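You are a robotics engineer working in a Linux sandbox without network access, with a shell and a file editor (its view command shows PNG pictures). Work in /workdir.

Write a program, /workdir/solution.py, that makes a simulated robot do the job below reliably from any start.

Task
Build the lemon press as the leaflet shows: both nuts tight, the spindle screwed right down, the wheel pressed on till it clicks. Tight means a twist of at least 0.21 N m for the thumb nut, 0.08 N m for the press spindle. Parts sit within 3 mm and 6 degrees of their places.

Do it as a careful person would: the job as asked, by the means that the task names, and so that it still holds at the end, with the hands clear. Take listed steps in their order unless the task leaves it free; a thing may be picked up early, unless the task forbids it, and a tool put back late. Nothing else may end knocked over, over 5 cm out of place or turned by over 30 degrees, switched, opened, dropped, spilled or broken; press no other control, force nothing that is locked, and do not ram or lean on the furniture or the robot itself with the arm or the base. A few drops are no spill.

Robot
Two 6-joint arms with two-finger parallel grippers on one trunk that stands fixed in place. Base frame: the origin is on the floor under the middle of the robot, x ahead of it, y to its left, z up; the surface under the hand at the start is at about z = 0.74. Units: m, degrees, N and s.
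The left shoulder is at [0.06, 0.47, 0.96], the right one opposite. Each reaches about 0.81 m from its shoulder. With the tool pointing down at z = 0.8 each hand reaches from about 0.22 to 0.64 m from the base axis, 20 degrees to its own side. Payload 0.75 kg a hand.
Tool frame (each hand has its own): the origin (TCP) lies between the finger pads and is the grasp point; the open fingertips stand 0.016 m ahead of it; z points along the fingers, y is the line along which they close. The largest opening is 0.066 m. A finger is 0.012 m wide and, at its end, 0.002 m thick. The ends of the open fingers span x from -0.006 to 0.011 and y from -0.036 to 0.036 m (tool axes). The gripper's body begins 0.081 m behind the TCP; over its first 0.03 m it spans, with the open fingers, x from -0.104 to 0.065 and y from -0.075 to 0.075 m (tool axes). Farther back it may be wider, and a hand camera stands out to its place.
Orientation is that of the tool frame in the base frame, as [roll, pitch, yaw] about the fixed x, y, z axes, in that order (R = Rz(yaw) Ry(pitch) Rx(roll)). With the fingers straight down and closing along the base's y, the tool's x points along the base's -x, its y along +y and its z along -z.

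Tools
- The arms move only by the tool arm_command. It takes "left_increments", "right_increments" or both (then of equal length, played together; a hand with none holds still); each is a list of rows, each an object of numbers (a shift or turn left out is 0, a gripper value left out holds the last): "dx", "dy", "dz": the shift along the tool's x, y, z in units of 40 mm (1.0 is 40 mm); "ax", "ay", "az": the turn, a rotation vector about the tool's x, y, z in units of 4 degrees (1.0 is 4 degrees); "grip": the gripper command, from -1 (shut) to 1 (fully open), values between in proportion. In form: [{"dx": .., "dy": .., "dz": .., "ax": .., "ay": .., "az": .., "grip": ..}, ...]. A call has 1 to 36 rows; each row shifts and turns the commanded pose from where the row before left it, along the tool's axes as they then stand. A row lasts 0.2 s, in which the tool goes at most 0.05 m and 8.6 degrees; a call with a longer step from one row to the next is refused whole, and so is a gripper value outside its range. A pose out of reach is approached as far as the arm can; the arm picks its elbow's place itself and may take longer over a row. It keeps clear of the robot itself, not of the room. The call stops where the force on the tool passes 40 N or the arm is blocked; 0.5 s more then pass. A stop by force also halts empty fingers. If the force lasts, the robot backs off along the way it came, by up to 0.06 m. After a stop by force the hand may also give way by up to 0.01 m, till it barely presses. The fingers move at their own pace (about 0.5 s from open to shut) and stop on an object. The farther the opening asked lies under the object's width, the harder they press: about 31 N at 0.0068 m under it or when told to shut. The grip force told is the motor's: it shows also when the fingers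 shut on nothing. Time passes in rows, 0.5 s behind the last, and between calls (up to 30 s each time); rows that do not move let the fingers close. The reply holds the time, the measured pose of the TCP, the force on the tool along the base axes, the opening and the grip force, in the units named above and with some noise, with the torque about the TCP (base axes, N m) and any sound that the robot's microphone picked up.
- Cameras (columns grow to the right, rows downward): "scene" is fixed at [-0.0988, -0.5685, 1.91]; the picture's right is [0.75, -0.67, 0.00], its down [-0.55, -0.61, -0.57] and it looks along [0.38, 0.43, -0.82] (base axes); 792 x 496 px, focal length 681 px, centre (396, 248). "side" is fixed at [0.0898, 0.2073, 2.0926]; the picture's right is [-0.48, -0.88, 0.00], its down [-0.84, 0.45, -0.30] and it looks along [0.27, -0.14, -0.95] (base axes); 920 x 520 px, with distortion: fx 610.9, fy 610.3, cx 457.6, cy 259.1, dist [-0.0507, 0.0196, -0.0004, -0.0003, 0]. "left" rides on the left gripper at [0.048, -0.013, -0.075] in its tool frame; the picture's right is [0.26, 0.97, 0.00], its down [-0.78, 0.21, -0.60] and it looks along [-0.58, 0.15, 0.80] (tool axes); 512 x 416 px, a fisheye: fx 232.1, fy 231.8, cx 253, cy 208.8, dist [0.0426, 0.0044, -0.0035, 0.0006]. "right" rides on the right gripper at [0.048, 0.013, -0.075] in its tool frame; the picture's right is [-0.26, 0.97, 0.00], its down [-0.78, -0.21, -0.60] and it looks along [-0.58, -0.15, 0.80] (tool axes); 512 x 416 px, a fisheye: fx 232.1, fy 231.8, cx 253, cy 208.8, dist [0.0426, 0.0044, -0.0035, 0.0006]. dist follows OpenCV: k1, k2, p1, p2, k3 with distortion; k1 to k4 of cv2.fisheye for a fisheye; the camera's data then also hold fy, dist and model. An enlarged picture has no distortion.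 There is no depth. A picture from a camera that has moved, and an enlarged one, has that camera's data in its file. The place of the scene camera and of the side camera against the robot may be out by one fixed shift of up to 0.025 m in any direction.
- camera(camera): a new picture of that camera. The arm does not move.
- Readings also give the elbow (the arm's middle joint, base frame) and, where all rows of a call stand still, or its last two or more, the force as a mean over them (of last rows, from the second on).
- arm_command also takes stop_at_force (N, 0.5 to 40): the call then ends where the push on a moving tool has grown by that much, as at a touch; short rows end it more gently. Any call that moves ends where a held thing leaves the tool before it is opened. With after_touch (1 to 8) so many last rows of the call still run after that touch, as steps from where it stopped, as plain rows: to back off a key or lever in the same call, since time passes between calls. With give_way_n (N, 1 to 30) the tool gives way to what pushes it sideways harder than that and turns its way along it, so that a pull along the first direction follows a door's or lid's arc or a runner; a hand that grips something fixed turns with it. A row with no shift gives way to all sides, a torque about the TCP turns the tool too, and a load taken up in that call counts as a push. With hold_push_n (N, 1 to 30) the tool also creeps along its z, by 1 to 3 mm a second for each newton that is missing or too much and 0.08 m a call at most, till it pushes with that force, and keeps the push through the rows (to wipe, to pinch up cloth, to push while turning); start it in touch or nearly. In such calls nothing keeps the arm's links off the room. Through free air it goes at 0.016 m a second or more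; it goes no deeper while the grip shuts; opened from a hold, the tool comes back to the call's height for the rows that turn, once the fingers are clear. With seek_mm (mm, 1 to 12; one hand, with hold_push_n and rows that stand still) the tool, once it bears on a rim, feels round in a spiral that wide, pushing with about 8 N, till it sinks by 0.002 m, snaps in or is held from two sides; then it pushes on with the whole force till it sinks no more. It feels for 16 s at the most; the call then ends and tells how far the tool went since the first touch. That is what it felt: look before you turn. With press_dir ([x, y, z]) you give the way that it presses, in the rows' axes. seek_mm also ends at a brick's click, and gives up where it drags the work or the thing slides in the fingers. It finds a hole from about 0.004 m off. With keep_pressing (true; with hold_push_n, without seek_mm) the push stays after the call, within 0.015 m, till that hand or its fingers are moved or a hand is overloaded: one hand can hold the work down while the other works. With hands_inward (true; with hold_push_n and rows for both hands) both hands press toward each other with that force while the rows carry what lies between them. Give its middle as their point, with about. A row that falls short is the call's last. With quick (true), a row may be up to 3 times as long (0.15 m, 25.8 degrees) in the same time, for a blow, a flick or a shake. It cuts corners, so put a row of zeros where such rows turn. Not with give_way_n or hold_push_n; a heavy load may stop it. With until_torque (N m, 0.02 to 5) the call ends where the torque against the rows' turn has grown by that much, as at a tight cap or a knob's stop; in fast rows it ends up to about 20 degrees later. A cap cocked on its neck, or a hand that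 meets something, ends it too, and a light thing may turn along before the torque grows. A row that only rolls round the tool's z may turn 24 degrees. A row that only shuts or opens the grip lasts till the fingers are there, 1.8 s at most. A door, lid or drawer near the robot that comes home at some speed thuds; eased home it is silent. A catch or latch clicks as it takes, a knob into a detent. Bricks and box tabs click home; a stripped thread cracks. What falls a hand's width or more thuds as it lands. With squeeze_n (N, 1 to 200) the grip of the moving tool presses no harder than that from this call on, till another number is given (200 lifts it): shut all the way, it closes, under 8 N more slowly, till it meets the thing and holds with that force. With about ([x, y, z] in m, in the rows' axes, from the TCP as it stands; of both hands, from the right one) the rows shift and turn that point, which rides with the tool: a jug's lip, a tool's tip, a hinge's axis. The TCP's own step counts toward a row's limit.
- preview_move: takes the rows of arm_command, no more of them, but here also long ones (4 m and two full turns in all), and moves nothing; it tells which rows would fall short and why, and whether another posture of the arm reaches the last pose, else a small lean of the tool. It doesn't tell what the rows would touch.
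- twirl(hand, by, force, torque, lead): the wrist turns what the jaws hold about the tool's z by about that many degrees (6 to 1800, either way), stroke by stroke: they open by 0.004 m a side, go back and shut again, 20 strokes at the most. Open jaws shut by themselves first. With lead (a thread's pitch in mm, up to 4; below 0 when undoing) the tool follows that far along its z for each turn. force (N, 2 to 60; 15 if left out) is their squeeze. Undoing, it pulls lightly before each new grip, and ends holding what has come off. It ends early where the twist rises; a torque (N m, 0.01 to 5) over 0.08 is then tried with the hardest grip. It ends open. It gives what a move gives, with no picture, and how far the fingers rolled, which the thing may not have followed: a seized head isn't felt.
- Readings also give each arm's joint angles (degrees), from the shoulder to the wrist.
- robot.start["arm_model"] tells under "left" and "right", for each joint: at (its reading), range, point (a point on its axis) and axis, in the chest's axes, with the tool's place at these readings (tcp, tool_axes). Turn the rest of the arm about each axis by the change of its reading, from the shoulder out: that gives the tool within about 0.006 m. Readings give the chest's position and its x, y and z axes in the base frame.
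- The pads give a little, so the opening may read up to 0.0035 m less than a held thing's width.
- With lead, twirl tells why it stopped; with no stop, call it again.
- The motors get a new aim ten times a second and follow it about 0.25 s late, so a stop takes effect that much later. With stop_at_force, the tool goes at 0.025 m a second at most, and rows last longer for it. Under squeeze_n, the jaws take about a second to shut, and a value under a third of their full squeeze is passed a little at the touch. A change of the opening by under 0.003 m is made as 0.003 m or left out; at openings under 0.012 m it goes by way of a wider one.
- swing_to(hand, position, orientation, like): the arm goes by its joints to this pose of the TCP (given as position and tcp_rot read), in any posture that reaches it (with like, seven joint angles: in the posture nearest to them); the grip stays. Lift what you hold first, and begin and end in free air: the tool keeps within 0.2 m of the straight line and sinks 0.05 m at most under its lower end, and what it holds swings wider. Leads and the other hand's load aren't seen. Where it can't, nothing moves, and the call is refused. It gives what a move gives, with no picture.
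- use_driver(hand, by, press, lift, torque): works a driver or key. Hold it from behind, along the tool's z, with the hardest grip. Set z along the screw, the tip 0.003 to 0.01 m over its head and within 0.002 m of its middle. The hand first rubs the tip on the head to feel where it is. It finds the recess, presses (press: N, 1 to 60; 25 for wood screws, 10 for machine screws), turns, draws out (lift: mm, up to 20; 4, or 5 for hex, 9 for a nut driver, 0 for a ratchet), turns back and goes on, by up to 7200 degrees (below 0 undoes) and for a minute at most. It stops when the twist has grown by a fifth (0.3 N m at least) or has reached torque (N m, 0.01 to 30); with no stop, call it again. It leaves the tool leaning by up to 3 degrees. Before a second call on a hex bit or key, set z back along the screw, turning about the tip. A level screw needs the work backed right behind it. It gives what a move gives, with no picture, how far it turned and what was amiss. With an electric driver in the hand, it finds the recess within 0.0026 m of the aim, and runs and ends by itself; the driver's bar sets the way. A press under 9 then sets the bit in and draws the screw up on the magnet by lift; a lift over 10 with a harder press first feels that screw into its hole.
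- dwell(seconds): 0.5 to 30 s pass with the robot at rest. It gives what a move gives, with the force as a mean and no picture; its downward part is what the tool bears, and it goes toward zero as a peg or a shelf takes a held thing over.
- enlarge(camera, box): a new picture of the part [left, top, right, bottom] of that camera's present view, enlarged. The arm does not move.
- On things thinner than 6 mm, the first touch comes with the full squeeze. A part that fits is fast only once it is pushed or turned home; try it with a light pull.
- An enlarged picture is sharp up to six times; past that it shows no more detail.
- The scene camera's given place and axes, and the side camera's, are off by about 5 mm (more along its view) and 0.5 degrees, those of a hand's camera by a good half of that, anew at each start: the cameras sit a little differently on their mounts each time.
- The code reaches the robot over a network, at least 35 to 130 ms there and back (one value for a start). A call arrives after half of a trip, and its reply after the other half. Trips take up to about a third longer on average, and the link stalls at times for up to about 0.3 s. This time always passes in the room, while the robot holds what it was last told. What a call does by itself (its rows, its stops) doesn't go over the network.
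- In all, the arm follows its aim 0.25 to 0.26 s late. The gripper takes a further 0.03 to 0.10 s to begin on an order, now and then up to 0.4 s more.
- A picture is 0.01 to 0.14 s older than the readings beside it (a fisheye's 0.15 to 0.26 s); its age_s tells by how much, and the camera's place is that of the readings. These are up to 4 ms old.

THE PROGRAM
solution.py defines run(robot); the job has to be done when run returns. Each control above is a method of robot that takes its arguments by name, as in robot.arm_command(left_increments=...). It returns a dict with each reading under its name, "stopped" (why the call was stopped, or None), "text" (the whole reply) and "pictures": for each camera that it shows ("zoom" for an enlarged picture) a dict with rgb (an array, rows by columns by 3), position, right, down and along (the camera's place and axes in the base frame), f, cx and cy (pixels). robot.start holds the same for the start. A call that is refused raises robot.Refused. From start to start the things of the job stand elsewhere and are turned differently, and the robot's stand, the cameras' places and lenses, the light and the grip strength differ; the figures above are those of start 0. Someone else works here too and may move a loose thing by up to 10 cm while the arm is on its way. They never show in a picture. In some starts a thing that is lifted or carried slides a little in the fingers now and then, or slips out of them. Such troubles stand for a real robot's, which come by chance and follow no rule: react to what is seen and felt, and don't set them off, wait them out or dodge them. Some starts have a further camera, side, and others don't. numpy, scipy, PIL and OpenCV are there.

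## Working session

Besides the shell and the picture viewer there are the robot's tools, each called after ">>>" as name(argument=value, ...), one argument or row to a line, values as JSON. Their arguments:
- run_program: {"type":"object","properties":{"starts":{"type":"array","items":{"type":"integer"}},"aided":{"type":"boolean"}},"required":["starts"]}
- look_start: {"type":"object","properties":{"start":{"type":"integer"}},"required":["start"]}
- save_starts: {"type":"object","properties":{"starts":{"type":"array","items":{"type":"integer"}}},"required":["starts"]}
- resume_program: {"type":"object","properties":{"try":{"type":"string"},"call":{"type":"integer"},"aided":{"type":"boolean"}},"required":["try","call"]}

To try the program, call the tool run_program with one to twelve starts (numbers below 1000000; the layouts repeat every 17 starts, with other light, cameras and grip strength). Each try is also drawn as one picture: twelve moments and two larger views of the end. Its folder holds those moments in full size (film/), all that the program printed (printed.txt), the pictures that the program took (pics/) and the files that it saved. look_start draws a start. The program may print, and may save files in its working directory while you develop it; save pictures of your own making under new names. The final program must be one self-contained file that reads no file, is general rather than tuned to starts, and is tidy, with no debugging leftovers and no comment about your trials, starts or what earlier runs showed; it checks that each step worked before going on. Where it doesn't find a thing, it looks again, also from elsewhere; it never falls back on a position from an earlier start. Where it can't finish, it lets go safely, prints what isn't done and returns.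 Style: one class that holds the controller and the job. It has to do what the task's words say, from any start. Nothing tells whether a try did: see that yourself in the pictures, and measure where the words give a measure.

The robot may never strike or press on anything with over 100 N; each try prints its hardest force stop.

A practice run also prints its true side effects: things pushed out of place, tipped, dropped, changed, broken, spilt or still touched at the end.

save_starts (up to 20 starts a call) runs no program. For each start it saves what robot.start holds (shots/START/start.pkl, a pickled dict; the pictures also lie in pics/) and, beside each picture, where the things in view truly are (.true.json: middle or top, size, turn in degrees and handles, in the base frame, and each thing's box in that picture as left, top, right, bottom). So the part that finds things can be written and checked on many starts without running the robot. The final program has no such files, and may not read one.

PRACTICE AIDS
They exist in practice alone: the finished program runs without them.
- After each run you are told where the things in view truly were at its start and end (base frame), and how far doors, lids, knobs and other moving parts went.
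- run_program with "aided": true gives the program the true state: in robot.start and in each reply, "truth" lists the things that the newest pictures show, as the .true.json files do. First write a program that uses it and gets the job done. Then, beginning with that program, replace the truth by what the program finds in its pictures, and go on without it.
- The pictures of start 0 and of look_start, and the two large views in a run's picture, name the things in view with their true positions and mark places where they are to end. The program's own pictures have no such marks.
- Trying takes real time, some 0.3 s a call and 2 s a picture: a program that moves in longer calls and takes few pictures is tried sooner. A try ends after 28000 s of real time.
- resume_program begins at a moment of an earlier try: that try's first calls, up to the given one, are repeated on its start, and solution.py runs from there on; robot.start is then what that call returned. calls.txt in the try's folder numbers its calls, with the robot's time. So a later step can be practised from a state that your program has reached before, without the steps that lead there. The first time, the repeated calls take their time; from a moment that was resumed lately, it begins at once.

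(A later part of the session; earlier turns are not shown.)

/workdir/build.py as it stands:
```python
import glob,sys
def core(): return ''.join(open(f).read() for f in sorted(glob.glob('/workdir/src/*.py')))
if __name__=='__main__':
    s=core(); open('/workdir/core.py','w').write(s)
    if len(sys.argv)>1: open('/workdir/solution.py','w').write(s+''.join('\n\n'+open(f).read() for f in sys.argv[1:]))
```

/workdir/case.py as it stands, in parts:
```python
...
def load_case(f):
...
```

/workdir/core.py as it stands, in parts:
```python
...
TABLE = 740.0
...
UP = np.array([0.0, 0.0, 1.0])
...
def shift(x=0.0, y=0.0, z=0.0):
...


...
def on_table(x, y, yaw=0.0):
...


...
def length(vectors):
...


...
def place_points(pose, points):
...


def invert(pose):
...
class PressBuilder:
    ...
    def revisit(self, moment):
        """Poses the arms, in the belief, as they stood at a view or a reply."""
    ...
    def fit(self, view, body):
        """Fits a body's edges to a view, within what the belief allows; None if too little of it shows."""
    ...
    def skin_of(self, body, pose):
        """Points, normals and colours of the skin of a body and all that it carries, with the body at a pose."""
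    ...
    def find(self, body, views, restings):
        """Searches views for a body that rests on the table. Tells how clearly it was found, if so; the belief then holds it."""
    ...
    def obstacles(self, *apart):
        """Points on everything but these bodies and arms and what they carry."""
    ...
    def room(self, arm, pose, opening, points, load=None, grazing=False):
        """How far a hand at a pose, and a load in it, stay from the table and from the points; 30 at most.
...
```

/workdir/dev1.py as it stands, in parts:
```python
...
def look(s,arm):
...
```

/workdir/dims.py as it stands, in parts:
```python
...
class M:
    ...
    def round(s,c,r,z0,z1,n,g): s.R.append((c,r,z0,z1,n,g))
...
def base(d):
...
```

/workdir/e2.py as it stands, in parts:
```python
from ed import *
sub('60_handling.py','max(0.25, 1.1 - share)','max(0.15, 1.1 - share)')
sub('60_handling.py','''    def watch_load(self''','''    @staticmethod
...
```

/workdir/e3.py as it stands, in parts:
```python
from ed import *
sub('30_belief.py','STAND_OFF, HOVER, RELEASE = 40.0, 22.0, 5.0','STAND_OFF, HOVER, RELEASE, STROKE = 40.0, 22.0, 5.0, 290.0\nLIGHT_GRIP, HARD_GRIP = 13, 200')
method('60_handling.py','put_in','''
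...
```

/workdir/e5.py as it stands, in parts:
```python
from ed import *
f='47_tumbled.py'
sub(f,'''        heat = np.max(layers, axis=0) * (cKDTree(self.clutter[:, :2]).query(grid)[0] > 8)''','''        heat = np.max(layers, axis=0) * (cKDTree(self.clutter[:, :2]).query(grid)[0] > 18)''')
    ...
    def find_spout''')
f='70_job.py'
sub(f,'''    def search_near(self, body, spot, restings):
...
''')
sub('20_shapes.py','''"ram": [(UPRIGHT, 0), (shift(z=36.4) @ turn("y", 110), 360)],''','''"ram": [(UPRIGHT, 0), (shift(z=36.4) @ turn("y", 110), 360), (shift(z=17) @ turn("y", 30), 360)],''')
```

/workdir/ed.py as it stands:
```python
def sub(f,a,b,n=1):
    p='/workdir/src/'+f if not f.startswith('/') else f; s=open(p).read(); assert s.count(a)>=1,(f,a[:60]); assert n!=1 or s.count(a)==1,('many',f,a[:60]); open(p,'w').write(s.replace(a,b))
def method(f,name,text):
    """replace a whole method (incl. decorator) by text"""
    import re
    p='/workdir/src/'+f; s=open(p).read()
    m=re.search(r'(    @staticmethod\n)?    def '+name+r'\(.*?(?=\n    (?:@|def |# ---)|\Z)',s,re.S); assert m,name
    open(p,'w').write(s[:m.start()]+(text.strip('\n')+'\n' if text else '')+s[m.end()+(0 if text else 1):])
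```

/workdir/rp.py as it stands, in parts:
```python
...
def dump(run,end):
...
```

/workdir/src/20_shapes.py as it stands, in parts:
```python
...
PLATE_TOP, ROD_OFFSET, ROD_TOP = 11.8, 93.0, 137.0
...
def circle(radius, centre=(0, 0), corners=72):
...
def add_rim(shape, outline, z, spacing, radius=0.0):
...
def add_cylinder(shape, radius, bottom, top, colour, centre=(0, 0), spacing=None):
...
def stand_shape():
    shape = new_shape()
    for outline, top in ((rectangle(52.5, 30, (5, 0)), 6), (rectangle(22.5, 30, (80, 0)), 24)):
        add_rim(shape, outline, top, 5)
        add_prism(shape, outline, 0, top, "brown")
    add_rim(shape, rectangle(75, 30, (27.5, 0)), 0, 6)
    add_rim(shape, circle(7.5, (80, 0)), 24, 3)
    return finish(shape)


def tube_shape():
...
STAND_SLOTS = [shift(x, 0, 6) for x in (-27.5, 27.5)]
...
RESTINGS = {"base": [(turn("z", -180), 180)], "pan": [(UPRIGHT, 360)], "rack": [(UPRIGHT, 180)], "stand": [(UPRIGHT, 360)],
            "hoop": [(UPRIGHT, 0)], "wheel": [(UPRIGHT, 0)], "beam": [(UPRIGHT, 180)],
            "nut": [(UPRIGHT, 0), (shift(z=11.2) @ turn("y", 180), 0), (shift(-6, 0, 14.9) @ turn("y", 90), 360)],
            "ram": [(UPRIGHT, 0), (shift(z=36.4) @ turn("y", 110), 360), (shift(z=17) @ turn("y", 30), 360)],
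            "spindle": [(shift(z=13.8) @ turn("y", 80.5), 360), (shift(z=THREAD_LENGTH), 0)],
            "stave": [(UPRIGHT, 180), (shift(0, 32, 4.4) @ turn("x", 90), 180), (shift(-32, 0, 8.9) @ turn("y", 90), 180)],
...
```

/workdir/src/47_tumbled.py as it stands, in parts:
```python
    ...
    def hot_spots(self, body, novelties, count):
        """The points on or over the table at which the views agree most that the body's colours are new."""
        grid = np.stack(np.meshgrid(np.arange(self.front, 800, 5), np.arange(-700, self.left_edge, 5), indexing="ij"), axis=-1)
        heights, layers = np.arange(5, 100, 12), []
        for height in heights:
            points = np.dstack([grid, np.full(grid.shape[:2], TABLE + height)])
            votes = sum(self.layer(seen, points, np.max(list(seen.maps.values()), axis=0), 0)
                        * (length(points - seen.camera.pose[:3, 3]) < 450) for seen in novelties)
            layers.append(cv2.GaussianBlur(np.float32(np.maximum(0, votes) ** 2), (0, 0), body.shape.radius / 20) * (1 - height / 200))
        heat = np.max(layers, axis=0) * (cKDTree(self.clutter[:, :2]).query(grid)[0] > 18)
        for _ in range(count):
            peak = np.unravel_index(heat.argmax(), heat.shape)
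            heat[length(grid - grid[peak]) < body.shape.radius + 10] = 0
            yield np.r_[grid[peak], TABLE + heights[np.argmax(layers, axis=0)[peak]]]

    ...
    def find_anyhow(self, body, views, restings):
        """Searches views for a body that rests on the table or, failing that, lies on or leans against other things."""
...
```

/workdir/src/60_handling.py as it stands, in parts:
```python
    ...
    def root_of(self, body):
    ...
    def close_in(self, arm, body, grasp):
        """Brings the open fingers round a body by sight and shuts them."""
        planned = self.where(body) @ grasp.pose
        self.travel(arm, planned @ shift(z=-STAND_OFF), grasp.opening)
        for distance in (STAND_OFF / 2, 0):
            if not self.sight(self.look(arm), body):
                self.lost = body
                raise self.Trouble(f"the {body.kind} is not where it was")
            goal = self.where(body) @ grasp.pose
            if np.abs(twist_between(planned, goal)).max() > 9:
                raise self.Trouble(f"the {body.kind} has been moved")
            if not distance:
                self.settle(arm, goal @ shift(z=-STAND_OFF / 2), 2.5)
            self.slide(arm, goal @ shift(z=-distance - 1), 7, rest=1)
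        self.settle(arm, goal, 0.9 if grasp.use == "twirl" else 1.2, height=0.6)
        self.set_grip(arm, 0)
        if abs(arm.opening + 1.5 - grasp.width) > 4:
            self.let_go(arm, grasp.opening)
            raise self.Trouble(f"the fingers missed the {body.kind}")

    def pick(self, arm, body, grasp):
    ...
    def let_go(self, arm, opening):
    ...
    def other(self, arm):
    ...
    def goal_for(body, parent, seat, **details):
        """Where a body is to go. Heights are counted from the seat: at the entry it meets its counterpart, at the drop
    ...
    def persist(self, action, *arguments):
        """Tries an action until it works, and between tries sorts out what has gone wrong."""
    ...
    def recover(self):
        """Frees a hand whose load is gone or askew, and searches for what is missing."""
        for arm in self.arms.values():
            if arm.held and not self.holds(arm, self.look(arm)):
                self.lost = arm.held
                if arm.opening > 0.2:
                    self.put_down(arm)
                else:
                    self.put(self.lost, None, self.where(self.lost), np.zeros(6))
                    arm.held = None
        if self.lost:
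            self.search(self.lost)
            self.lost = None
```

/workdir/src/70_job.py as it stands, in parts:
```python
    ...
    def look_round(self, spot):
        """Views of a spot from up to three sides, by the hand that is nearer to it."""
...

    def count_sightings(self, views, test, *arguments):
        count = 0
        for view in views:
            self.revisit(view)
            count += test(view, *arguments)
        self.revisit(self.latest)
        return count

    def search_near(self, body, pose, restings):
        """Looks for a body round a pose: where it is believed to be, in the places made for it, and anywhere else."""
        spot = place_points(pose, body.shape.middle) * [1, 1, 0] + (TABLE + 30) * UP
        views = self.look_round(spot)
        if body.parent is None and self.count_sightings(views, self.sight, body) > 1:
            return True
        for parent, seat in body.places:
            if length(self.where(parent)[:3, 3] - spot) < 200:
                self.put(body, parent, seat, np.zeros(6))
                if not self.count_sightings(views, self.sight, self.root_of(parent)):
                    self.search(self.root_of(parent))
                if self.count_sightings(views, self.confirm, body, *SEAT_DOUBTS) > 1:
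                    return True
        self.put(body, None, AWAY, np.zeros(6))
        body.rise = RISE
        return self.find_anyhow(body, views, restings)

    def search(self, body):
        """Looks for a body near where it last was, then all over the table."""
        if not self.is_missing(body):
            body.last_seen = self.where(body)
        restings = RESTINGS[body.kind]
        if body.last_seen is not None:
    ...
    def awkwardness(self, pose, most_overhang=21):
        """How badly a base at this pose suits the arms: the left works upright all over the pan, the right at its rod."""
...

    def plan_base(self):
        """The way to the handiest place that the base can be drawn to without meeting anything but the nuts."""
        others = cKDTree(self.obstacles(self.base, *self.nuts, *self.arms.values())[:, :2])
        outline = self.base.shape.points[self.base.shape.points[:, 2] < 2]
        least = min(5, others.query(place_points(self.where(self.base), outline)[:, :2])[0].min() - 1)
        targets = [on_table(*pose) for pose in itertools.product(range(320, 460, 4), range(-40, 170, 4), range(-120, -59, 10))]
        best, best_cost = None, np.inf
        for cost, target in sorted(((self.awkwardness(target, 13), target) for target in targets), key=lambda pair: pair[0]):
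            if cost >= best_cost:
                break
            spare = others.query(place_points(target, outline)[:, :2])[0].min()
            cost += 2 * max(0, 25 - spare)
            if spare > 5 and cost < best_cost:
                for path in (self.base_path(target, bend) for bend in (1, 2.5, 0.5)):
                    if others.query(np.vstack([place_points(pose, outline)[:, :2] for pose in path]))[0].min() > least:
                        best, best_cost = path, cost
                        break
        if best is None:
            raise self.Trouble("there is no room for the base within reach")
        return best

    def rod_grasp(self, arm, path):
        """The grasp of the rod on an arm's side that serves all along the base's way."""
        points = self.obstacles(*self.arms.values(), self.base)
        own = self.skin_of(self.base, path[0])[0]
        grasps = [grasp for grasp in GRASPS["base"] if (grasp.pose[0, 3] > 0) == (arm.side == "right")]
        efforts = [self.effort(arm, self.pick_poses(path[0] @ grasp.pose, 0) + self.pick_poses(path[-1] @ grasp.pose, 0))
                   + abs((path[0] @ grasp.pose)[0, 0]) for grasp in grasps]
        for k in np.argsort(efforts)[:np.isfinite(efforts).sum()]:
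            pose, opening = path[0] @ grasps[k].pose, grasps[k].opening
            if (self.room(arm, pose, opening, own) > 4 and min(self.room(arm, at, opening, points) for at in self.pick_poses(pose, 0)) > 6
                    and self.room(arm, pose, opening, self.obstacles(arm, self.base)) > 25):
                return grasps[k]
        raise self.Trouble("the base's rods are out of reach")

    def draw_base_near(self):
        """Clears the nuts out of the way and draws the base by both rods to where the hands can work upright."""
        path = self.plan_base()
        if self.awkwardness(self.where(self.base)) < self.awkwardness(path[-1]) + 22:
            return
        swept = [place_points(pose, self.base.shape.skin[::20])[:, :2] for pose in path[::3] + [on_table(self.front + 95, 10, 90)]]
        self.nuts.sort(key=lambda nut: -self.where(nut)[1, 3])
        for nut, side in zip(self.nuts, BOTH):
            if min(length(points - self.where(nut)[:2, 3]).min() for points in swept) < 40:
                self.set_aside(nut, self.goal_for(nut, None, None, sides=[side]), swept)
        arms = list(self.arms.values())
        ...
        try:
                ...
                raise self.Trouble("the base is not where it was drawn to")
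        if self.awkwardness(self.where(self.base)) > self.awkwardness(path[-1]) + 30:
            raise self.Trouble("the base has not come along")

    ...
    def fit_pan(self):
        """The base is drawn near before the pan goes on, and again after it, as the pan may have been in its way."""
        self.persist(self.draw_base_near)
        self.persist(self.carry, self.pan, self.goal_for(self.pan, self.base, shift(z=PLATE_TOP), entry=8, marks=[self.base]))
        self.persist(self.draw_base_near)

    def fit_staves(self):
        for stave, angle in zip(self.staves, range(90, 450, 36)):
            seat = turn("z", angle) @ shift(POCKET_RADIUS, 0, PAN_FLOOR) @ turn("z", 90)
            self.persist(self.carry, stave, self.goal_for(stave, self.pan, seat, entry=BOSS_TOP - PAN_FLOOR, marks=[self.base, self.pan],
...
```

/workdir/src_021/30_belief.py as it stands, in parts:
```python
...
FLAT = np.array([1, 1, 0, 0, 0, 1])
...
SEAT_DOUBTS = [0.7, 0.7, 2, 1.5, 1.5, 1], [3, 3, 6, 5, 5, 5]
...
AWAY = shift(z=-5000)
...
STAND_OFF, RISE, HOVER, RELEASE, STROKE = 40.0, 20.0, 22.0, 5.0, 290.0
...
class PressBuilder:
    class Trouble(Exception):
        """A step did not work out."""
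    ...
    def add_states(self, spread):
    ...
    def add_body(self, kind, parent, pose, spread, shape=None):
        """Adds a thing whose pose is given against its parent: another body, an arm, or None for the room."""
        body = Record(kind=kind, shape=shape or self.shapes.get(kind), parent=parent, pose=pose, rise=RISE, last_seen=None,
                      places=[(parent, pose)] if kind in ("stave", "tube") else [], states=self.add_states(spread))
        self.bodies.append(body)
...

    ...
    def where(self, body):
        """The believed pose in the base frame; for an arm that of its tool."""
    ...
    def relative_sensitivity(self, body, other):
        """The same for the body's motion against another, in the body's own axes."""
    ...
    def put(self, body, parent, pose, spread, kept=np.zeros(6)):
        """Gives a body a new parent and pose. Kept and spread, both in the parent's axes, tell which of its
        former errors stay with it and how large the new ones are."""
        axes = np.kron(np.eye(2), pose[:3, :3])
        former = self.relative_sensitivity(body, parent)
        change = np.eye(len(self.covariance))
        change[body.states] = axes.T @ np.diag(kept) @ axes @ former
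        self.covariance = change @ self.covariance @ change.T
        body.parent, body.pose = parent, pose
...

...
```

```bash
cd /workdir && cp -r src src_024 && cat > e6.py <<'EOF'
from ed import *
sub('20_shapes.py','''    add_rim(shape, circle(7.5, (80, 0)), 24, 3)
''','''    add_rim(shape, circle(7.5, (80, 0)), 24, 3)
    for slot in STAND_SLOTS:
        add_cylinder(shape, 3.6, 6, 24, "brown", slot[:2, 3])
''')
sub('30_belief.py','''        body = Record(kind=kind, shape=shape or self.shapes.get(kind), parent=parent, pose=pose, rise=RISE, last_seen=None,
                      places=[(parent, pose)] if kind in ("stave", "tube") else [], states=self.add_states(spread))''',
'''        body = Record(kind=kind, shape=shape or self.shapes.get(kind), parent=parent, pose=pose, last_seen=None,
                      rise=RISE + {"stave": 5, "tube": 12}.get(kind, 0), states=self.add_states(spread),
                      places=[(parent, pose)] if kind in ("stave", "tube") else [])''')
sub('30_belief.py','''        axes = np.kron(np.eye(2), pose[:3, :3])
        former = self.relative_sensitivity(body, parent)
        change = np.eye(len(self.covariance))
        change[body.states] = axes.T @ np.diag(kept) @ axes @ former
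''','''        old_axes, new_axes = (np.kron(np.eye(2), at[:3, :3]) for at in (invert(self.where(parent)) @ self.where(body), pose))
        change = np.eye(len(self.covariance))
        change[body.states] = new_axes.T @ np.diag(kept) @ old_axes @ self.relative_sensitivity(body, parent)
''')
# search
method('70_job.py','search_near','''
    def search_near(self, body, pose, restings):
        """Looks for a body round a pose: where it is believed to lie, in the places made for it, and anywhere else."""
        spot = place_points(pose, body.shape.middle) * [1, 1, 0] + (TABLE + 30) * UP
        views = self.look_round(spot)
        lies = body.parent is None and abs(place_points(body.pose, body.shape.corners)[:, 2].min() - TABLE) < 2
        if not (lies and self.add_up(views, self.sight, body) > 1):
            for parent, seat in body.places:
                if length(self.where(parent)[:3, 3] - spot) < 200:
                    self.put(body, parent, seat, np.zeros(6))
                    if not self.add_up(views, self.sight, self.root_of(parent)):
                        self.search(self.root_of(parent))
                    if self.add_up(views, self.confirm, body, *SEAT_DOUBTS) > 1:
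                        return True
            self.put(body, None, AWAY, np.zeros(6))
            body.rise = RISE
            if not self.find_anyhow(body, views, restings):
                return False
        if body.kind == "nut":
            self.find_underside(body, views)
        return True
''')
method('70_job.py','count_sightings','''
    def add_up(self, views, test, *arguments):
        """The sum of what a test gives in each of the views."""
        total = 0
        for view in views:
            self.revisit(view)
            total += test(view, *arguments)
        self.revisit(self.latest)
        return total

    def find_underside(self, nut, views):
        """An upturned nut also fits the edges of an upright one; only the cone on its underside tells them apart."""
        upturned, upright = sorted((nut.pose, nut.pose @ RESTINGS["nut"][1][0]), key=lambda pose: pose[2, 2])
        if upright[2, 2] > 0.95:
            shares = []
            for pose in (upright, upturned):
                self.put(nut, None, pose, 0.5 * FLAT, kept=FLAT)
                shares.append(self.add_up(views, lambda view: getattr(self.fit(view, nut), "share", 0)))
            if shares[1] < (shares[0] - 0.15 * len(views)) or shares[1] < 0.6 * len(views) < shares[0]:
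                self.put(nut, None, upright, 0.5 * FLAT, kept=FLAT)
''')
sub('60_handling.py','''            self.let_go(arm, grasp.opening)
            raise self.Trouble(f"the fingers missed the {body.kind}")''','''            self.let_go(arm, grasp.opening)
            self.lost = body
            raise self.Trouble(f"the fingers missed the {body.kind}")''')
sub('60_handling.py','''        if self.lost:
            self.search(self.lost)
            self.lost = None''','''        if self.lost and all(arm.held is not self.lost for arm in self.arms.values()):
            self.search(self.lost)
        self.lost = None''')
sub('47_tumbled.py','np.arange(5, 100, 12)','np.arange(5, 150, 12)')
sub('47_tumbled.py','(1 - height / 200)','(1 - height / 250)')
# base
sub('70_job.py','''        path = self.plan_base()
        if self.awkwardness(self.where(self.base)) < self.awkwardness(path[-1]) + 22:
            return
''','''        path = self.plan_base()
        if self.is_as_handy(path[-1], 22):
            return
''')
sub('70_job.py','''        if self.awkwardness(self.where(self.base)) > self.awkwardness(path[-1]) + 30:
''','''        if not self.is_as_handy(path[-1], 30):
''')
sub('70_job.py','''    def plan_base(self):''','''    def is_as_handy(self, target, allowance):
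        """True if the base stands so well, or so near to the target, that drawing it there would gain little."""
        pose = self.where(self.base)
        return (self.awkwardness(pose) < self.awkwardness(target) + allowance
                or length(place_points(pose - target, self.base.shape.corners)).max() < 8)

    def plan_base(self):''')
sub('70_job.py','''        own = self.skin_of(self.base, path[0])[0]
''','''        own, other = self.skin_of(self.base, path[0])[0], self.other(arm)
        hand = np.vstack([place_points(self.where(part), part.shape.skin) for part in (other.palm, *other.fingers)])
''')
sub('70_job.py','self.room(arm, pose, opening, self.obstacles(arm, self.base)) > 25','self.room(arm, pose, opening, hand) > 25')
sub('70_job.py','''        """The base is drawn near before the pan goes on, and again after it, as the pan may have been in its way."""
        self.persist(self.draw_base_near)
        self.persist(self.carry, self.pan, self.goal_for(self.pan, self.base, shift(z=PLATE_TOP), entry=8, marks=[self.base]))
        self.persist(self.draw_base_near)
''','''        """The base is drawn near before the pan goes on, and again after it, as the pan may have been in its way.
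        Where it cannot be drawn near, the press is built where it stands."""
        with contextlib.suppress(self.Trouble):
            self.persist(self.draw_base_near)
        self.persist(self.carry, self.pan, self.goal_for(self.pan, self.base, shift(z=PLATE_TOP), entry=8, marks=[self.base]))
        with contextlib.suppress(self.Trouble):
            self.persist(self.draw_base_near)
''')
EOF
python3 e6.py && python3 build.py && export OMP_NUM_THREADS=1 && cat > t75.py <<'EOF'
from case import *
import os
for f in sys.argv[1:]:
    b, body, views, rest = load_case(f)
    if not b.find(body,views,rest): print(f,'none'); continue
    z=body.pose[2,2]; au=b.add_up; S=[]
    b.add_up=lambda *a:(S.append(r:=au(*a)),r)[1]
    b.find_underside(body,views); print(os.path.basename(f)[:-4],len(views),round(z,2),'->',round(body.pose[2,2],2),np.array(S)/len(views))
EOF
python3 t75.py cases/*nut*.pkl
```

```text
021_start52_nut_52 3 1.0 -> 1.0 [0.82 0.47]
021_start53_nut_50 3 -1.0 -> -1.0 [0.76 0.8 ]
022_start68_nut_51 3 1.0 -> 1.0 [0.55 0.28]
022_start68_nut_751 3 1.0 -> 1.0 [0.87 0.41]
022_start69_nut_685 3 1.0 -> 1.0 [0.91 0.48]
022_start69_nut_74 3 1.0 -> 1.0 [0.57 0.26]
022_start70_nut_73 3 -1.0 -> -1.0 [0.84 0.89]
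022_start71_nut_50 3 1.0 -> 1.0 [0.7  0.42]
022_start72_nut_75 3 1.0 -> 1.0 [0.69 0.4 ]
022_start73_nut_74 3 1.0 -> 1.0 [0.54 0.24]
022_start74_nut_50 3 1.0 -> 1.0 [0.81 0.41]
022_start74_nut_84 3 1.0 -> 1.0 [0.76 0.43]
022_start75_nut_54 3 1.0 -> 1.0 [0.86 0.46]
022_start76_nut_74 3 1.0 -> 1.0 [0.76 0.46]
022_start78_nut_56 3 1.0 -> 1.0 [0.8  0.45]
023_start79_nut_67 3 1.0 -> 1.0 [0.76 0.43]
023_start81_nut_65 3 1.0 -> 1.0 [0.92 0.47]
023_start84_nut_685 3 1.0 -> 1.0 [0.95 0.46]
023_start88_nut_707 3 1.0 -> 1.0 [0.77 0.43]
024_start89_nut_51 3 1.0 -> -1.0 [0.91 0.89]
```

```bash
cd /workdir && export OMP_NUM_THREADS=1 && python3 - <<'EOF'
from ed import *
sub('70_job.py',"if shares[1] < (shares[0] - 0.15 * len(views)) or shares[1] < 0.6 * len(views) < shares[0]:","if shares[1] < 0.8 * shares[0]:")
EOF
python3 build.py; ls cases/pre_*; (timeout 500 python3 t66.py nut 1 5 lay/0.pkl lay/3.pkl > v/o1.txt 2>&1 &  timeout 500 python3 t66.py nut 2 5 lay/5.pkl lay/8.pkl > v/o2.txt 2>&1; wait); cat v/o1.txt v/o2.txt
```

```text
cases/pre_fit_ram_0.pkl
cases/pre_fit_ram_3.pkl
cases/pre_fit_ram_5.pkl
cases/pre_fit_spindle_0.pkl
cases/pre_fit_spindle_4.pkl
cases/pre_fit_spindle_5.pkl
cases/pre_fit_staves_4.pkl
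cases/pre_fit_staves_5.pkl
cases/pre_fit_staves_6.pkl
cases/pre_fit_staves_7.pkl
cases/pre_fit_tubes_0.pkl
cases/pre_fit_tubes_1.pkl
cases/pre_fit_tubes_2.pkl
cases/pre_fit_tubes_3.pkl
cases/pre_fit_tubes_4.pkl
cases/pre_fit_tubes_5.pkl
0.pkl [505. 187.] gap 54 cpu 14 nutL50>40t nutL42>50t nutL0>0 nutR0>0 ok
0.pkl [482. 273.] gap 20 cpu 11 nutL50>40t nutL42>50t nutL0>0 nutR0>0 ok
0.pkl [514. 365.] gap 39 cpu 8 nutL50>42t nutL40>50t nutL0>0 nutR0>0 ok
0.pkl [476. 198.] gap 24 cpu 14 nutL50>40t nutL42>50t nutL0>0 nutR0>0 ok
0.pkl [500. 164.] gap 42 cpu 12 nutL50>40t nutL42>50t nutL0>0 nutR0>0 ok
3.pkl [ 482. -149.] gap 29 cpu 9 nutL0>0 nutR50>42t nutR42>50t nutR0>0 ok
3.pkl [ 466. -167.] gap 43 cpu 11 nutL0>0 nutR50>42t nutR42>50t nutR0>0 ok
3.pkl [ 550. -234.] gap 49 cpu 7 nutL0>0 nutR50>40t nutR42>50t nutR0>0 ok
3.pkl [ 452. -105.] gap 33 cpu 16 nutL0>0 nutR50>42t nutR42>50t nutR0>0 ok
3.pkl [ 444. -191.] gap 69 cpu 10 nutL0>0 nutR50>42t nutR42>50t nutR0>0 ok
5.pkl [268. 168.] gap 10 cpu 145 nutL42>42t nutL40>50t nutL0>0 nutR0>0 ok
5.pkl [315. 172.] gap 9 cpu 149 nutL42>42t nutL40>50t nutL0>0 nutR0>0 ok
5.pkl [318. 199.] gap 17 cpu 151 nutL40>42t nutL40>50t nutL0>0 nutR0>0 ok
```

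```bash
cd /workdir && grep -n "" runs/024_start89/log.txt | sed -n 1,75p | cut -c1-190; ls runs/024_start89/*.pkl; cat drops.py
```

```text
1:===== survey 0 t 0 real 0 cpu 1
2:[0 t0]> survey
3:DROPS {'rng': Generator(PCG64) at 0x7FF007F6F680, 'nut': [0], 'ram': [0], 'stave': [8], 'hoop': [0]}
4: [2] travel R -> None miss [ 0.7 -1.5  1.4] n2 
5: [4] travel L -> None miss [ 0.1 -0.8  1.6] n2 
6: [6] travel L -> None miss [-0.6 -2.2  0.7] n1 
7: [8] travel L -> None miss [ 0.9 -0.6 -0.1] n1 
8: [10] travel L -> None miss [0.7 1.8 1.2] n1 
9: [12] travel L -> None miss [-1.  -1.9  0. ] n1 
10: [14] travel L -> None miss [-0.8  0.7  1.2] n1 
11: [16] travel L -> None miss [-0.8 -0.1 -2. ] n1 
12: [18] travel L -> None miss [ 0.5  2.8 -0.3] n1 
13: [19] travel R -> None miss [ 0.2 -1.9  2.4] n1 
14: [21] travel R -> None miss [0.4 1.  1.5] n1 
15: [23] travel R -> None miss [-0.4 -0.5 -1.6] n1 
16: [25] travel R -> None miss [-0.7 -1.7  0.5] n1 
17: [27] travel R -> None miss [-0.2  0.9 -0.5] n1 
18: [29] travel R -> None miss [ 1.   0.7 -0.2] n1 
19: [31] travel R -> None miss [-0.7  1.4 -1.4] n1 
20: [32] find base -> 3.56 [475.5 133.5 740.  -90.3   0.    0. ] cpu8.3
21: [32] find rack -> 2.99 [408.1 396.3 740.  115.1   0.    0. ] cpu6.4
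22: [32] find pan -> 2.24 [ 460.  -106.2  740.    91.2    0.     0. ] cpu7.4
23: [32] find stand -> 1.96 [ 655.4 -183.8  740.   -70.8    0.     0. ] cpu6.1
24: [32] find beam -> 3.40 [ 519.6 -372.1  740.   171.6    0.     0. ] cpu3.9
25: [32] find wheel -> 2.89 [ 431.2 -260.3  740.    -0.     0.     0. ] cpu1.2
26: [32] find hoop -> 2.49 [563.8 317.3 740.   -0.    0.    0. ] cpu1.5
27: [32] find ram -> 2.70 [580.3 442.6 740.    0.    0.    0. ] cpu2.3
28: [32] find spindle -> 2.58 [ 534.1 -265.6  753.8  -78.7   80.5   -1. ] cpu4.1
29: [32] find nut -> 3.72 [346.  107.4 740.   -0.    0.    0. ] cpu1.0
30: [32] find nut -> 2.24 [349.9 -68.8 740.   -0.    0.    0. ] cpu0.8
31:===== fit_pan 32 t 48.7 real 254 cpu 49
32:[32 t49]> draw_base_near
33: [32] plan_base -> # 1 
34: [32 t49]> set_aside nut . #
35:  [32] plan nut -> <left cost 0.02 tilt 0/0 shift>  
36:  [32] plan nut -> <left cost 0.02 tilt 0/0 twirl>  
37:  [32] plan nut -> <left cost 0.02 tilt 0/0 twirl>  
38:  [32 t49]> pick L nut .
39:   [33] travel R -> None miss [ 0.8 -1.6 -0.9] n1 
40:   [33 t83]> close_in L nut .
41:    [34] travel L -> None miss [ 1.7 -2.5  1.4] n1 
42:    [35] confirm nut -> True [ 1.1 -0.2 -0.  -0.  -0.1  0. ] [0.95, [0.98, 0.91, 0.8]] 
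43:    [37] confirm nut -> True [-0.1 -0.  -0.1  0.   0.  -0. ] [0.9, [0.98, 0.9, 0.74]] 
44:    [37] settle L -> None miss [ 0.8 -1.1  2.9] n0 
45:    [39] settle L -> None miss [-0.5  0.   0.1] n1 
46:    [40] set_grip L ->  open 28.6 f 33.2 
47:   [42] confirm nut -> True [ 0.3  0.1  0.3  0.   0.  -0. ] [0.94, [0.97, 0.9, 0.65]] 
48:  [42] plan nut -> <left cost 0.01 tilt 1/0 twirl>  
49:DROP nut
50:INJECT row 5 of 11
51:  TROUBLE travel the arm was stopped: injected drop
52:[43 t97]> recover
53: [44 t97]> search nut
54:  [44 t97]> look_round [346.7 279.  770. ]
55:   [46] travel L -> None miss [ 0.3  0.5 -1.7] n2 
56:   [48] travel L -> None miss [ 0.2 -0.4  2.1] n1 
57:   [50] travel L -> None miss [1.2 0.7 0.3] n1 
58:  [51] confirm nut -> False [0. 0. 0. 0. 0. 0.] [0.0, 0.0] 
59:  [51] confirm nut -> False [0. 0. 0. 0. 0. 0.] [0.0, 0.0] 
60:  [51] confirm nut -> False [0. 0. 0. 0. 0. 0.] [0.0, 0.0] 
61:  [51] find nut -> 2.79 [322.8 178.6 740.   14.8   0.    0. ] cpu1.6
62:  [51] find_anyhow nut -> True [322.8 178.6 740.   14.8   0.    0. ] cpu1.6
63:[51 t108]> draw_base_near
64: [51] plan_base -> # 1 
65: [51 t108]> set_aside nut . #
66:  [51] plan nut -> <left cost 0.00 tilt 0/0 shift>  
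67:  [51] plan nut -> <left cost 0.00 tilt 0/0 twirl>  
68:  [51] plan nut -> <left cost 0.00 tilt 0/0 twirl>  
69:  [51 t108]> pick L nut .
70:   [51 t108]> close_in L nut .
71:    [52] travel L -> None miss [ 0.5 -2.3  1.2] n1 
72:    [53] confirm nut -> True [-1.1  0.7  0.1  0.   0.  -0. ] [0.73, [0.96, 0.88, 0.81], 0.7] 
73:    [55] confirm nut -> True [-0.3  0.3  0.2 -0.  -0.  -0. ] [0.65, [0.97, 0.75, 0.65], 0.63] 
74:    [55] settle L -> None miss [-0.2 -0.2  0.2] n0 
75:    [58] settle L -> None miss [ 0.3  0.3 -0.2] n2 
runs/024_start89/after_fit_beam_695.pkl
runs/024_start89/after_fit_hoop_541.pkl
runs/024_start89/after_fit_pan_205.pkl
runs/024_start89/after_fit_ram_603.pkl
runs/024_start89/after_fit_staves_499.pkl
runs/024_start89/after_fit_tubes_667.pkl
runs/024_start89/after_survey_32.pkl
runs/024_start89/rec.pkl
# dev only: opens the fingers in mid-carry, to practise recovery
import zlib
_travel=PressBuilder.travel; _get=Spy.__getattr__; PLAN={}
def spy_get(s,name):
    f=_get(s,name)
    if name!='arm_command' or not s.__dict__.get('inject'): return f
    def g(**k):
        side,row,opening=s.inject; s.inject=None; rows=[dict(r) for r in k[side+'_increments']]
        row=min(row,len(rows)-1); rows=(rows+[{'dx':0.}]*3)[:row+3]
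        rows[row]['grip']=min(1,2*opening/WIDEST-1); rows[row+2]['grip']=-1.; log('INJECT row',row,'of',len(k[side+'_increments']))
        r=f(**{side+'_increments':rows}); r['stopped']='injected drop'; s.rec[-1]['stopped']=r['stopped']; return r
    return g
Spy.__getattr__=spy_get
def travel(s,arm,goal,opening=None):
    if not PLAN:
        rng=PLAN['rng']=np.random.default_rng(zlib.crc32(str(s.robot.start['left_force']+s.robot.start['right_position']).encode()))
        for kind in rng.choice(DROP_KINDS,DROPS,replace=False): PLAN[str(kind)]=[int(rng.integers(dict(stave=10,tube=2,spindle=2,nut=3).get(kind,1)))]
        log('DROPS',PLAN); PLAN['n']={}
    if arm.held and getattr(arm,'fresh',0):
        arm.fresh=0; kind=arm.held.kind; n=PLAN['n'][kind]=PLAN['n'].get(kind,-1)+1
        if n in PLAN.get(kind,()):
            rng=PLAN['rng']; s.renew_aim(arm); s.robot.inject=(arm.side,int(rng.integers(2,6) if rng.random()<.7 else rng.integers(2,16)),arm.opening+9); log('DROP',kind)
    return _travel(s,arm,goal,opening)
PressBuilder.travel=travel
_pick=PressBuilder.pick
def pick(s,arm,*a): _pick(s,arm,*a); arm.fresh=1
PressBuilder.pick=pick
DROP_KINDS=['stave','tube','nut','hoop','ram','beam','spindle','wheel']; DROPS=4
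```

```bash
cd /workdir && export OMP_NUM_THREADS=1 && python3 -c "
import rp; rp.dump('024_start89',43)" && cat > cfg.py <<'EOF'
RESUME='/workdir/cases/state_024_start89_43.pkl'
def upright(b):
    nut=b.nuts[0]; b.persist(b.carry,nut,b.goal_for(nut,None,on_table(330,270),uses=['twirl']))
    b.look(b.arms['left'])
STEPS=['recover',upright,'stand_down']
EOF
python3 build.py dev0.py dev1.py cfg.py; head -50 runs/024_start89/calls.txt | tail -9
```

```text
end [44] Stop()
42 94.4 s camera
43 97.1 s arm_command
44 97.2 s camera
45 98.0 s swing_to
46 100.0 s arm_command
47 100.1 s camera
48 103.3 s arm_command
49 103.3 s camera
50 108.5 s arm_command
```

>>> resume_program(
  try="024_start89",
  call=43,
)

```text
start 89: the program ran to its end; ended at 214 s after 79 calls; force stops 0; side effects: none; picture: runs/025_start89/film.png
truly, at the start (base frame, m): press base middle [0.474, 0.135, 0.808], turned -90.0 degrees; juice pan middle [0.476, -0.103, 0.75], turned 92.0 degrees; stave middle [0.353, 0.448, 0.777], turned -65.0 degrees; stave middle [0.367, 0.417, 0.777], turned -65.0 degrees; stave middle [0.382, 0.386, 0.777], turned -65.0 degrees; stave middle [0.396, 0.356, 0.777], turned -65.0 degrees; stave middle [0.411, 0.325, 0.777], turned -65.0 degrees; stave middle [0.4, 0.47, 0.777], turned -65.0 degrees; stave middle [0.414, 0.439, 0.777], turned -65.0 degrees; stave middle [0.429, 0.409, 0.777], turned -65.0 degrees; stave middle [0.443, 0.378, 0.777], turned -65.0 degrees; stave middle [0.458, 0.347, 0.777], turned -65.0 degrees; spacer tube middle [0.645, -0.156, 0.792], turned -70.0 degrees; spacer tube middle [0.663, -0.208, 0.792], turned -70.0 degrees; hoop middle [0.562, 0.32, 0.747], turned -95.0 degrees; press ram middle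 [0.576, 0.445, 0.774], turned 66.0 degrees
truly, at the end (base frame, m): press base middle [0.474, 0.135, 0.808], turned -90.0 degrees; juice pan middle [0.476, -0.103, 0.75], turned 92.0 degrees; stave middle [0.353, 0.448, 0.777], turned -65.0 degrees; stave middle [0.367, 0.417, 0.777], turned -65.0 degrees; stave middle [0.382, 0.386, 0.777], turned -65.0 degrees; stave middle [0.396, 0.356, 0.777], turned -65.0 degrees; stave middle [0.411, 0.325, 0.777], turned -65.0 degrees; stave middle [0.4, 0.47, 0.777], turned -65.0 degrees; stave middle [0.414, 0.439, 0.777], turned -65.0 degrees; stave middle [0.429, 0.409, 0.777], turned -65.0 degrees; stave middle [0.443, 0.378, 0.777], turned -65.0 degrees; stave middle [0.458, 0.347, 0.777], turned -65.0 degrees; spacer tube middle [0.645, -0.156, 0.792], turned -70.0 degrees; spacer tube middle [0.663, -0.208, 0.792], turned -70.0 degrees; hoop middle [0.562, 0.32, 0.747], turned -95.0 degrees; press ram middle [0.576, 0.445, 0.774], turned 66.0 degrees
DONE
peak MB 161
real 95 robot 213.9
```

```bash
cd /workdir && cut -c1-170 runs/025_start89/log.txt | grep -v "plan nut" | head -90; cat m4.py
```

```text
===== recover 0 t 0 real 0 cpu 1
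[0 t0]> recover
 [1 t0]> search nut
  [1 t0]> look_round [346.7 279.  770. ]
   [3] travel L -> None miss [ 0.3  1.5 -2.1] n2 
   [5] travel L -> None miss [ 0.2 -0.7  1.7] n1 
   [7] travel L -> None miss [1.2 1.  0.4] n1 
  [8] find nut -> 2.73 [322.8 177.5 751.2  14.8   0.  180. ] cpu1.5
  [8] find_anyhow nut -> True [322.8 177.5 751.2  14.8   0.  180. ] cpu1.5
===== <function upright at 0x7f0b90288f40> 8 t 108.7 real 11 cpu 3
[8 t109]> set_aside nut .
 [8 t109]> pick L nut .
  [8 t109]> close_in L nut .
   [9] travel L -> None miss [-0.9 -0.6 -0.6] n1 
   [10] confirm nut -> True [-0.7 -1.8  1.6  0.1 -0.1 -0. ] [0.69, [1.0, 0.88, 0.74], 0.71] 
   [12] confirm nut -> True [ 0.  -0.6  0.4  0.1 -0.  -0. ] [0.73, [1.0, 0.89, 0.66], 0.76] 
   [12] settle L -> None miss [-0.4 -1.7 -1.8] n0 
   [13] settle L -> None miss [-0.4 -1.   0. ] n0 
   [14] set_grip L ->  open 28.6 f 32.7 
  [16] confirm nut -> True [ 0.5 -1.2 -0.1  0.2  0.  -0. ] [0.71, [1.0, 0.84, 0.46], 0.76, 0.77, 0.78] 
 [17] travel L -> None miss [ 0.  -0.2 -2.3] n1 
 [18] confirm nut -> True [ 0.4 -0.8  0.4 -1.2 -0.3 -0. ] [0.76, [0.92, 0.89, 0.59]] 
 [18 t130]> put_in L . [331.   58.8 754.9 150.   30.   90. ]
  [18 t130]> line_up L . [331.   58.8 754.9 150.   30.   90. ] (0,0)
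   [20] confirm nut -> True [ 0.2 -0.6  0.2 -0.5 -0.1 -0. ] [0.8, [0.93, 0.9, 0.59]] 
   [24] settle L -> None miss [-1.4  0.8 -4.7] n4 
  [25] lower L -> -1.10 miss [-2.3  0.1 -1.1] n1 
  [26] lower L -> -0.90 miss [-1.3 -1.6 -0.9] n1 
  [27] set_grip L ->  open 39.7 f 0.1 
  [28 t142]> check_seat L nut .
   [29] confirm nut -> True [ 1.2 -1.3 -2.3 -0.1  0.1  0.1] [0.57, [1.0, 0.91, 0.74], 0.53] 
[29 t142]> set_aside nut .
 [29 t142]> pick L nut .
  [29 t142]> close_in L nut .
   [32] travel L -> None miss [-2.3  2.2 -1. ] n3 
   [33] confirm nut -> True [ 1.3 -0.3 -1.   0.2 -0.4  0.1] [0.72, [1.0, 0.79, 0.84], 0.74] 
   [35] confirm nut -> True [ 1.1 -0.3 -0.1 -0.1  0.1  0.1] [0.87, [1.0, 0.82, 0.77]] 
   [35] settle L -> None miss [0.2 0.2 0. ] n0 
   [37] settle L -> None miss [-0.3  0.1 -0.2] n1 
   [38] set_grip L ->  open 28.6 f 33.4 
  [40] confirm nut -> True [ 0.5 -0.3 -0.5  0.4 -0.4 -0. ] [0.83, [0.93, 0.86, 0.58]] 
 [41] travel L -> None miss [-0.3 -0.6  0.9] n1 cpu1.8
 [42] confirm nut -> True [ 0.4 -0.4 -0.1 -0.1 -0.4 -0. ] [0.84, [0.86, 0.87, 0.21]] 
 [42 t169]> put_in L . [334.  52. 740. 105.   0.   0.]
  [42 t169]> line_up L . [334.  52. 740. 105.   0.   0.] (0,0)
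   [44] confirm nut -> True [ 0.2 -0.2 -0.1 -0.1  0.  -0. ] [0.94, [0.9, 0.89, 0.24]] 
   [48] settle L -> None miss [ 0.5 -0.4 -0.4] n4 
  [50] lower L -> 2.53 miss [ 0.7 -0.7  2.5] n2 
  [52] lower L -> 4.11 miss [ 1.1 -1.1  4.1] n2 
  [53] set_grip L ->  open 39.7 f 0.0 
  [54 t182]> check_seat L nut .
   [55] confirm nut -> True [-1.1 -1.4  2.2 -0.1  0.3 -0. ] [0.88, [1.0, 0.9, 0.79]] 
[55 t182]> pick L nut .
 [55 t182]> close_in L nut .
  [57] travel L -> None miss [2.6 0.2 2.6] n2 
  [58] confirm nut -> True [-3.9  1.6  0.7 -0.   0.3 -0.2] [0.9, [0.98, 0.92, 0.86]] 
  [60] confirm nut -> True [-0.5 -0.   0.3 -0.   0.1 -0. ] [0.92, [0.98, 0.91, 0.77]] 
  [60] settle L -> None miss [1.2 0.1 0.2] n0 
  [62] settle L -> None miss [-0.2 -0.1 -0.1] n1 
  [63] set_grip L ->  open 28.6 f 33.1 
 [65] confirm nut -> True [-0.4 -0.3  0.5  0.1  0.2 -0. ] [0.9, [0.95, 0.9, 0.67]] 
[66] travel L -> None miss [ 1.6 -0.9  0.9] n1 
[67] confirm nut -> True [-0.  -0.1 -0.1 -0.1  0.1 -0. ] [0.94, [0.96, 0.86, 0.67]] 
[67 t200]> put_in L . [330. 270. 740. 120.   0.   0.]
 [67 t200]> line_up L . [330. 270. 740. 120.   0.   0.] (0,0)
  [69] confirm nut -> True [ 0.  -0.1 -0.  -0.2 -0.4 -0. ] [0.92, [0.95, 0.86, 0.58]] 
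  [70] settle L -> None miss [-0.2  0.1  0.8] n1 
 [71] lower L -> 1.73 miss [ 0.4 -1.9  1.7] n1 
 [73] lower L -> 2.13 miss [ 1.1 -1.5  2.1] n2 
 [74] set_grip L ->  open 39.7 f 0.1 
 [75 t210]> check_seat L nut .
  [76] confirm nut -> True [-1.9 -0.2  0.4 -0.   0.1 -0. ] [0.87, [0.98, 0.9, 0.89]] 
===== stand_down 77 t 209.8 real 93 cpu 13
[79] travel L -> None miss [ 3.7 -0.3  2.1] n2 
# one zoomed look_round view per case: m4.py run:call:index ...
import sys,pickle,cv2,numpy as np
ims=[]
for a in sys.argv[1:]:
    run,k,n=a.split(':'); k=int(k); rec=pickle.load(open(f'runs/{run}/rec.pkl','rb'))
    js=[j for j in range(k+1,len(rec)) if 'belief' in rec[j]][:3]
    for i in n:
        j=js[int(i)]; p=list(rec[j]['pictures'].values())[0]
        im=cv2.imdecode(p['rgb'],1)[:270,90:420,::-1].copy(); cv2.putText(im,f'{run[-2:]}:{j}',(2,14),0,.5,(0,255,255),1); ims.append(im)
while len(ims)%4: ims.append(np.zeros_like(ims[0]))
cv2.imwrite('v/a.png',np.vstack([np.hstack(ims[i:i+4]) for i in range(0,len(ims),4)]))
```

```bash
cd /workdir && for d in runs/019_* runs/020_* runs/021_* runs/022_* runs/023_* runs/024_*; do awk -v d=$(basename $d) '/> pick [LR]/{k=$5} /TROUBLE/{ if ($0 !~ /injected/) print d, k, $0}' $d/log.txt | cut -c1-150 | awk '{$1=$1};1' | uniq -c | head -6; done | grep -v "^ *1 02[234].*\(cannot be found\|out of the hands\|no hand can\)" | cut -c1-150
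```

```text
      1 019_start17 ram TROUBLE put_in the ram sticks on its way in
      1 019_start18 beam TROUBLE put_in the beam sticks on its way in
      1 019_start19 ram TROUBLE put_in the ram sticks on its way in
      1 019_start19 spindle TROUBLE start_thread the spindle sticks before its thread
      1 019_start22 beam TROUBLE put_in the beam sticks on its way in
      1 019_start23 pan TROUBLE travel the arm was stopped: stopped in row 6 (right hand): the held thing left the tool; the commanded pose is now the
      1 019_start23 nut TROUBLE close_in the nut is not where it was
      1 019_start23 nut TROUBLE travel the arm was stopped: stopped in row 4 (left hand): the held thing left the tool; the commanded pose is now the 
      1 019_start26 wheel TROUBLE close_in the wheel is not where it was
      1 019_start27 pan TROUBLE pick the arm was stopped: stopped in row 6 (right hand): the held thing left the tool; the commanded pose is now the m
      1 019_start27 ram TROUBLE put_in the ram sticks on its way in
      5 019_start27 ram TROUBLE set_aside no hand can take the ram where it belongs
      1 019_start28 nut TROUBLE close_in the nut is not where it was
      2 019_start28 spindle TROUBLE start_thread the spindle sticks before its thread
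      1 019_start28 wheel TROUBLE lower the arm could not go where it was sent
      4 019_start28 wheel TROUBLE set_aside no hand can take the wheel where it belongs
      1 019_start31 pan TROUBLE travel the arm was stopped: stopped in row 5 (right hand): the held thing left the tool; the commanded pose is now the
      1 019_start31 tube TROUBLE close_in the tube is not where it was
      1 019_start31 spindle TROUBLE start_thread the spindle sticks before its thread
      3 020_start29 wheel TROUBLE press_on the wheel has turned in the fingers
      1 020_start32 stave TROUBLE put_in the stave does not go in
      1 020_start32 nut TROUBLE travel the arm was stopped: stopped in row 6 (left hand): the held thing left the tool; the commanded pose is now the 
      1 020_start32 nut TROUBLE search the nut cannot be found
      1 020_start33 ram TROUBLE check_seat the ram is not where it was put
      2 020_start33 ram TROUBLE close_in the ram is not where it was
      1 020_start33 ram TROUBLE search the ram cannot be found
      1 020_start38 stave TROUBLE put_in the stave sticks on its way in
      1 020_start38 stave TROUBLE check_seat the stave is not seated
      1 020_start40 ram TROUBLE close_in the ram is not where it was
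      1 020_start42 nut TROUBLE close_in the nut is not where it was
      1 020_start44 pan TROUBLE close_in the pan is not where it was
      1 020_start45 nut TROUBLE close_in the nut is not where it was
      1 021_start52 nut TROUBLE travel the arm was stopped: stopped in row 19 (left hand): the held thing left the tool; the commanded pose is now the
      1 021_start53 nut TROUBLE travel the arm was stopped: stopped in row 6 (left hand): the held thing left the tool; the commanded pose is now the 
      1 021_start53 beam TROUBLE close_in the beam is not where it was
      1 021_start53 beam TROUBLE put_in the beam sticks on its way in
      2 021_start53 nut TROUBLE screw_home the nut is not tight
      2 021_start53 nut TROUBLE screw_home the nut does not come to its stop
      1 021_start53 nut TROUBLE take_thread the nut is not on its thread
      1 021_start54 nut TROUBLE close_in the nut is not where it was
      1 021_start57 ram TROUBLE put_in the ram does not go in
      1 021_start57 ram TROUBLE put_in the ram has turned in the fingers
      1 021_start60 beam TROUBLE travel the arm was stopped: stopped in row 7 (right hand): the held thing left the tool; the commanded pose is now th
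      2 021_start63 stave TROUBLE put_in the stave is not in the fingers as it should be
      1 021_start67 tube TROUBLE travel the arm was stopped: stopped in row 7 (right hand): the held thing left the tool; the commanded pose is now th
      1 021_start67 tube TROUBLE search the tube cannot be found
      1 022_start69 spindle TROUBLE start_thread the spindle sticks before its thread
      1 022_start70 pan TROUBLE close_in the pan is not where it was
      8 022_start71 tube TROUBLE set_aside no hand can take the tube where it belongs
      1 022_start72 stave TROUBLE check_seat the stave is not seated
      1 022_start72 stave TROUBLE close_in the stave is not where it was
      1 022_start72 hoop TROUBLE put_in the hoop sticks on its way in
      1 022_start72 ram TROUBLE put_in the ram sticks on its way in
      8 022_start72 tube TROUBLE set_aside no hand can take the tube where it belongs
      8 022_start73 stave TROUBLE set_aside no hand can take the stave where it belongs
      1 022_start74 nut TROUBLE close_in the nut is not where it was
      1 022_start74 ram TROUBLE travel the arm was stopped: stopped in row 6 (left hand): the held thing left the tool; the commanded pose is now the 
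      8 022_start74 tube TROUBLE set_aside no hand can take the tube where it belongs
      1 022_start75 stave TROUBLE check_seat the stave is not seated
      1 022_start75 stave TROUBLE close_in the stave is not where it was
      2 022_start76 stave TROUBLE close_in the fingers missed the stave
      1 022_start76 stave TROUBLE close_in the stave is not where it was
      8 022_start78 stave TROUBLE set_aside no hand can take the stave where it belongs
      1 023_start79 nut TROUBLE close_in the nut is not where it was
      1 023_start79 stave TROUBLE put_in the stave does not go in
      1 023_start79 stave TROUBLE check_seat the stave is not seated
      1 023_start79 stave TROUBLE put_in the stave sticks on its way in
      1 023_start79 hoop TROUBLE check_seat the hoop is not seated
      8 023_start79 tube TROUBLE set_aside the tube lies out of the hands' reach
      2 023_start80 beam TROUBLE put_in the beam sticks on its way in
      1 023_start81 nut TROUBLE close_in the nut has been moved
      1 023_start81 nut TROUBLE close_in the nut is not where it was
      1 023_start81 pan TROUBLE draw_base_near the arm could not go where it was sent
      8 023_start81 pan TROUBLE travel a move was refused: it found no way there; nothing moved
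      8 023_start82 ram TROUBLE set_aside no hand can take the ram where it belongs
      1 023_start84 spindle TROUBLE close_in the spindle has been moved
      1 023_start87 pan TROUBLE close_in the pan is not where it was
      1 023_start87 stave TROUBLE travel the arm was stopped: stopped in row 7 (left hand): the held thing left the tool; the commanded pose is now th
      8 023_start87 hoop TROUBLE close_in the hoop is not where it was
      1 023_start88 ram TROUBLE travel the arm was stopped: stopped in row 6 (left hand): the held thing left the tool; the commanded pose is now the 
      2 023_start88 beam TROUBLE put_in the beam sticks on its way in
      1 024_start89 ram TROUBLE pick the arm was stopped: stopped in row 5 (left hand): the held thing left the tool; the commanded pose is now the me
      1 024_start89 tube TROUBLE close_in the tube has been moved
      1 024_start89 nut TROUBLE screw_home the nut is not tight
      3 024_start89 nut TROUBLE take_thread the fingers missed the nut
      5 024_start89 nut TROUBLE screw_home the nut does not come to its stop
      9 024_start91 pan TROUBLE draw_base_near the base's rods are out of reach
      1 024_start92 nut TROUBLE close_in the nut is not where it was
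      1 024_start92 hoop TROUBLE travel the arm was stopped: stopped in row 7 (left hand): the held thing left the tool; the commanded pose is now the
      1 024_start95 nut TROUBLE close_in the nut is not where it was
      5 024_start95 spindle TROUBLE close_in the spindle is not where it was
      3 024_start95 spindle TROUBLE close_in the fingers missed the spindle
      1 024_start96 nut TROUBLE travel the arm was stopped: stopped in row 4 (left hand): the held thing left the tool; the commanded pose is now the 
      1 024_start96 stave TROUBLE close_in the stave is not where it was
      1 024_start97 tube TROUBLE close_in the tube has been moved
      7 024_start97 tube TROUBLE set_aside the tube lies out of the hands' reach
      8 024_start98 tube TROUBLE set_aside the tube lies out of the hands' reach
```

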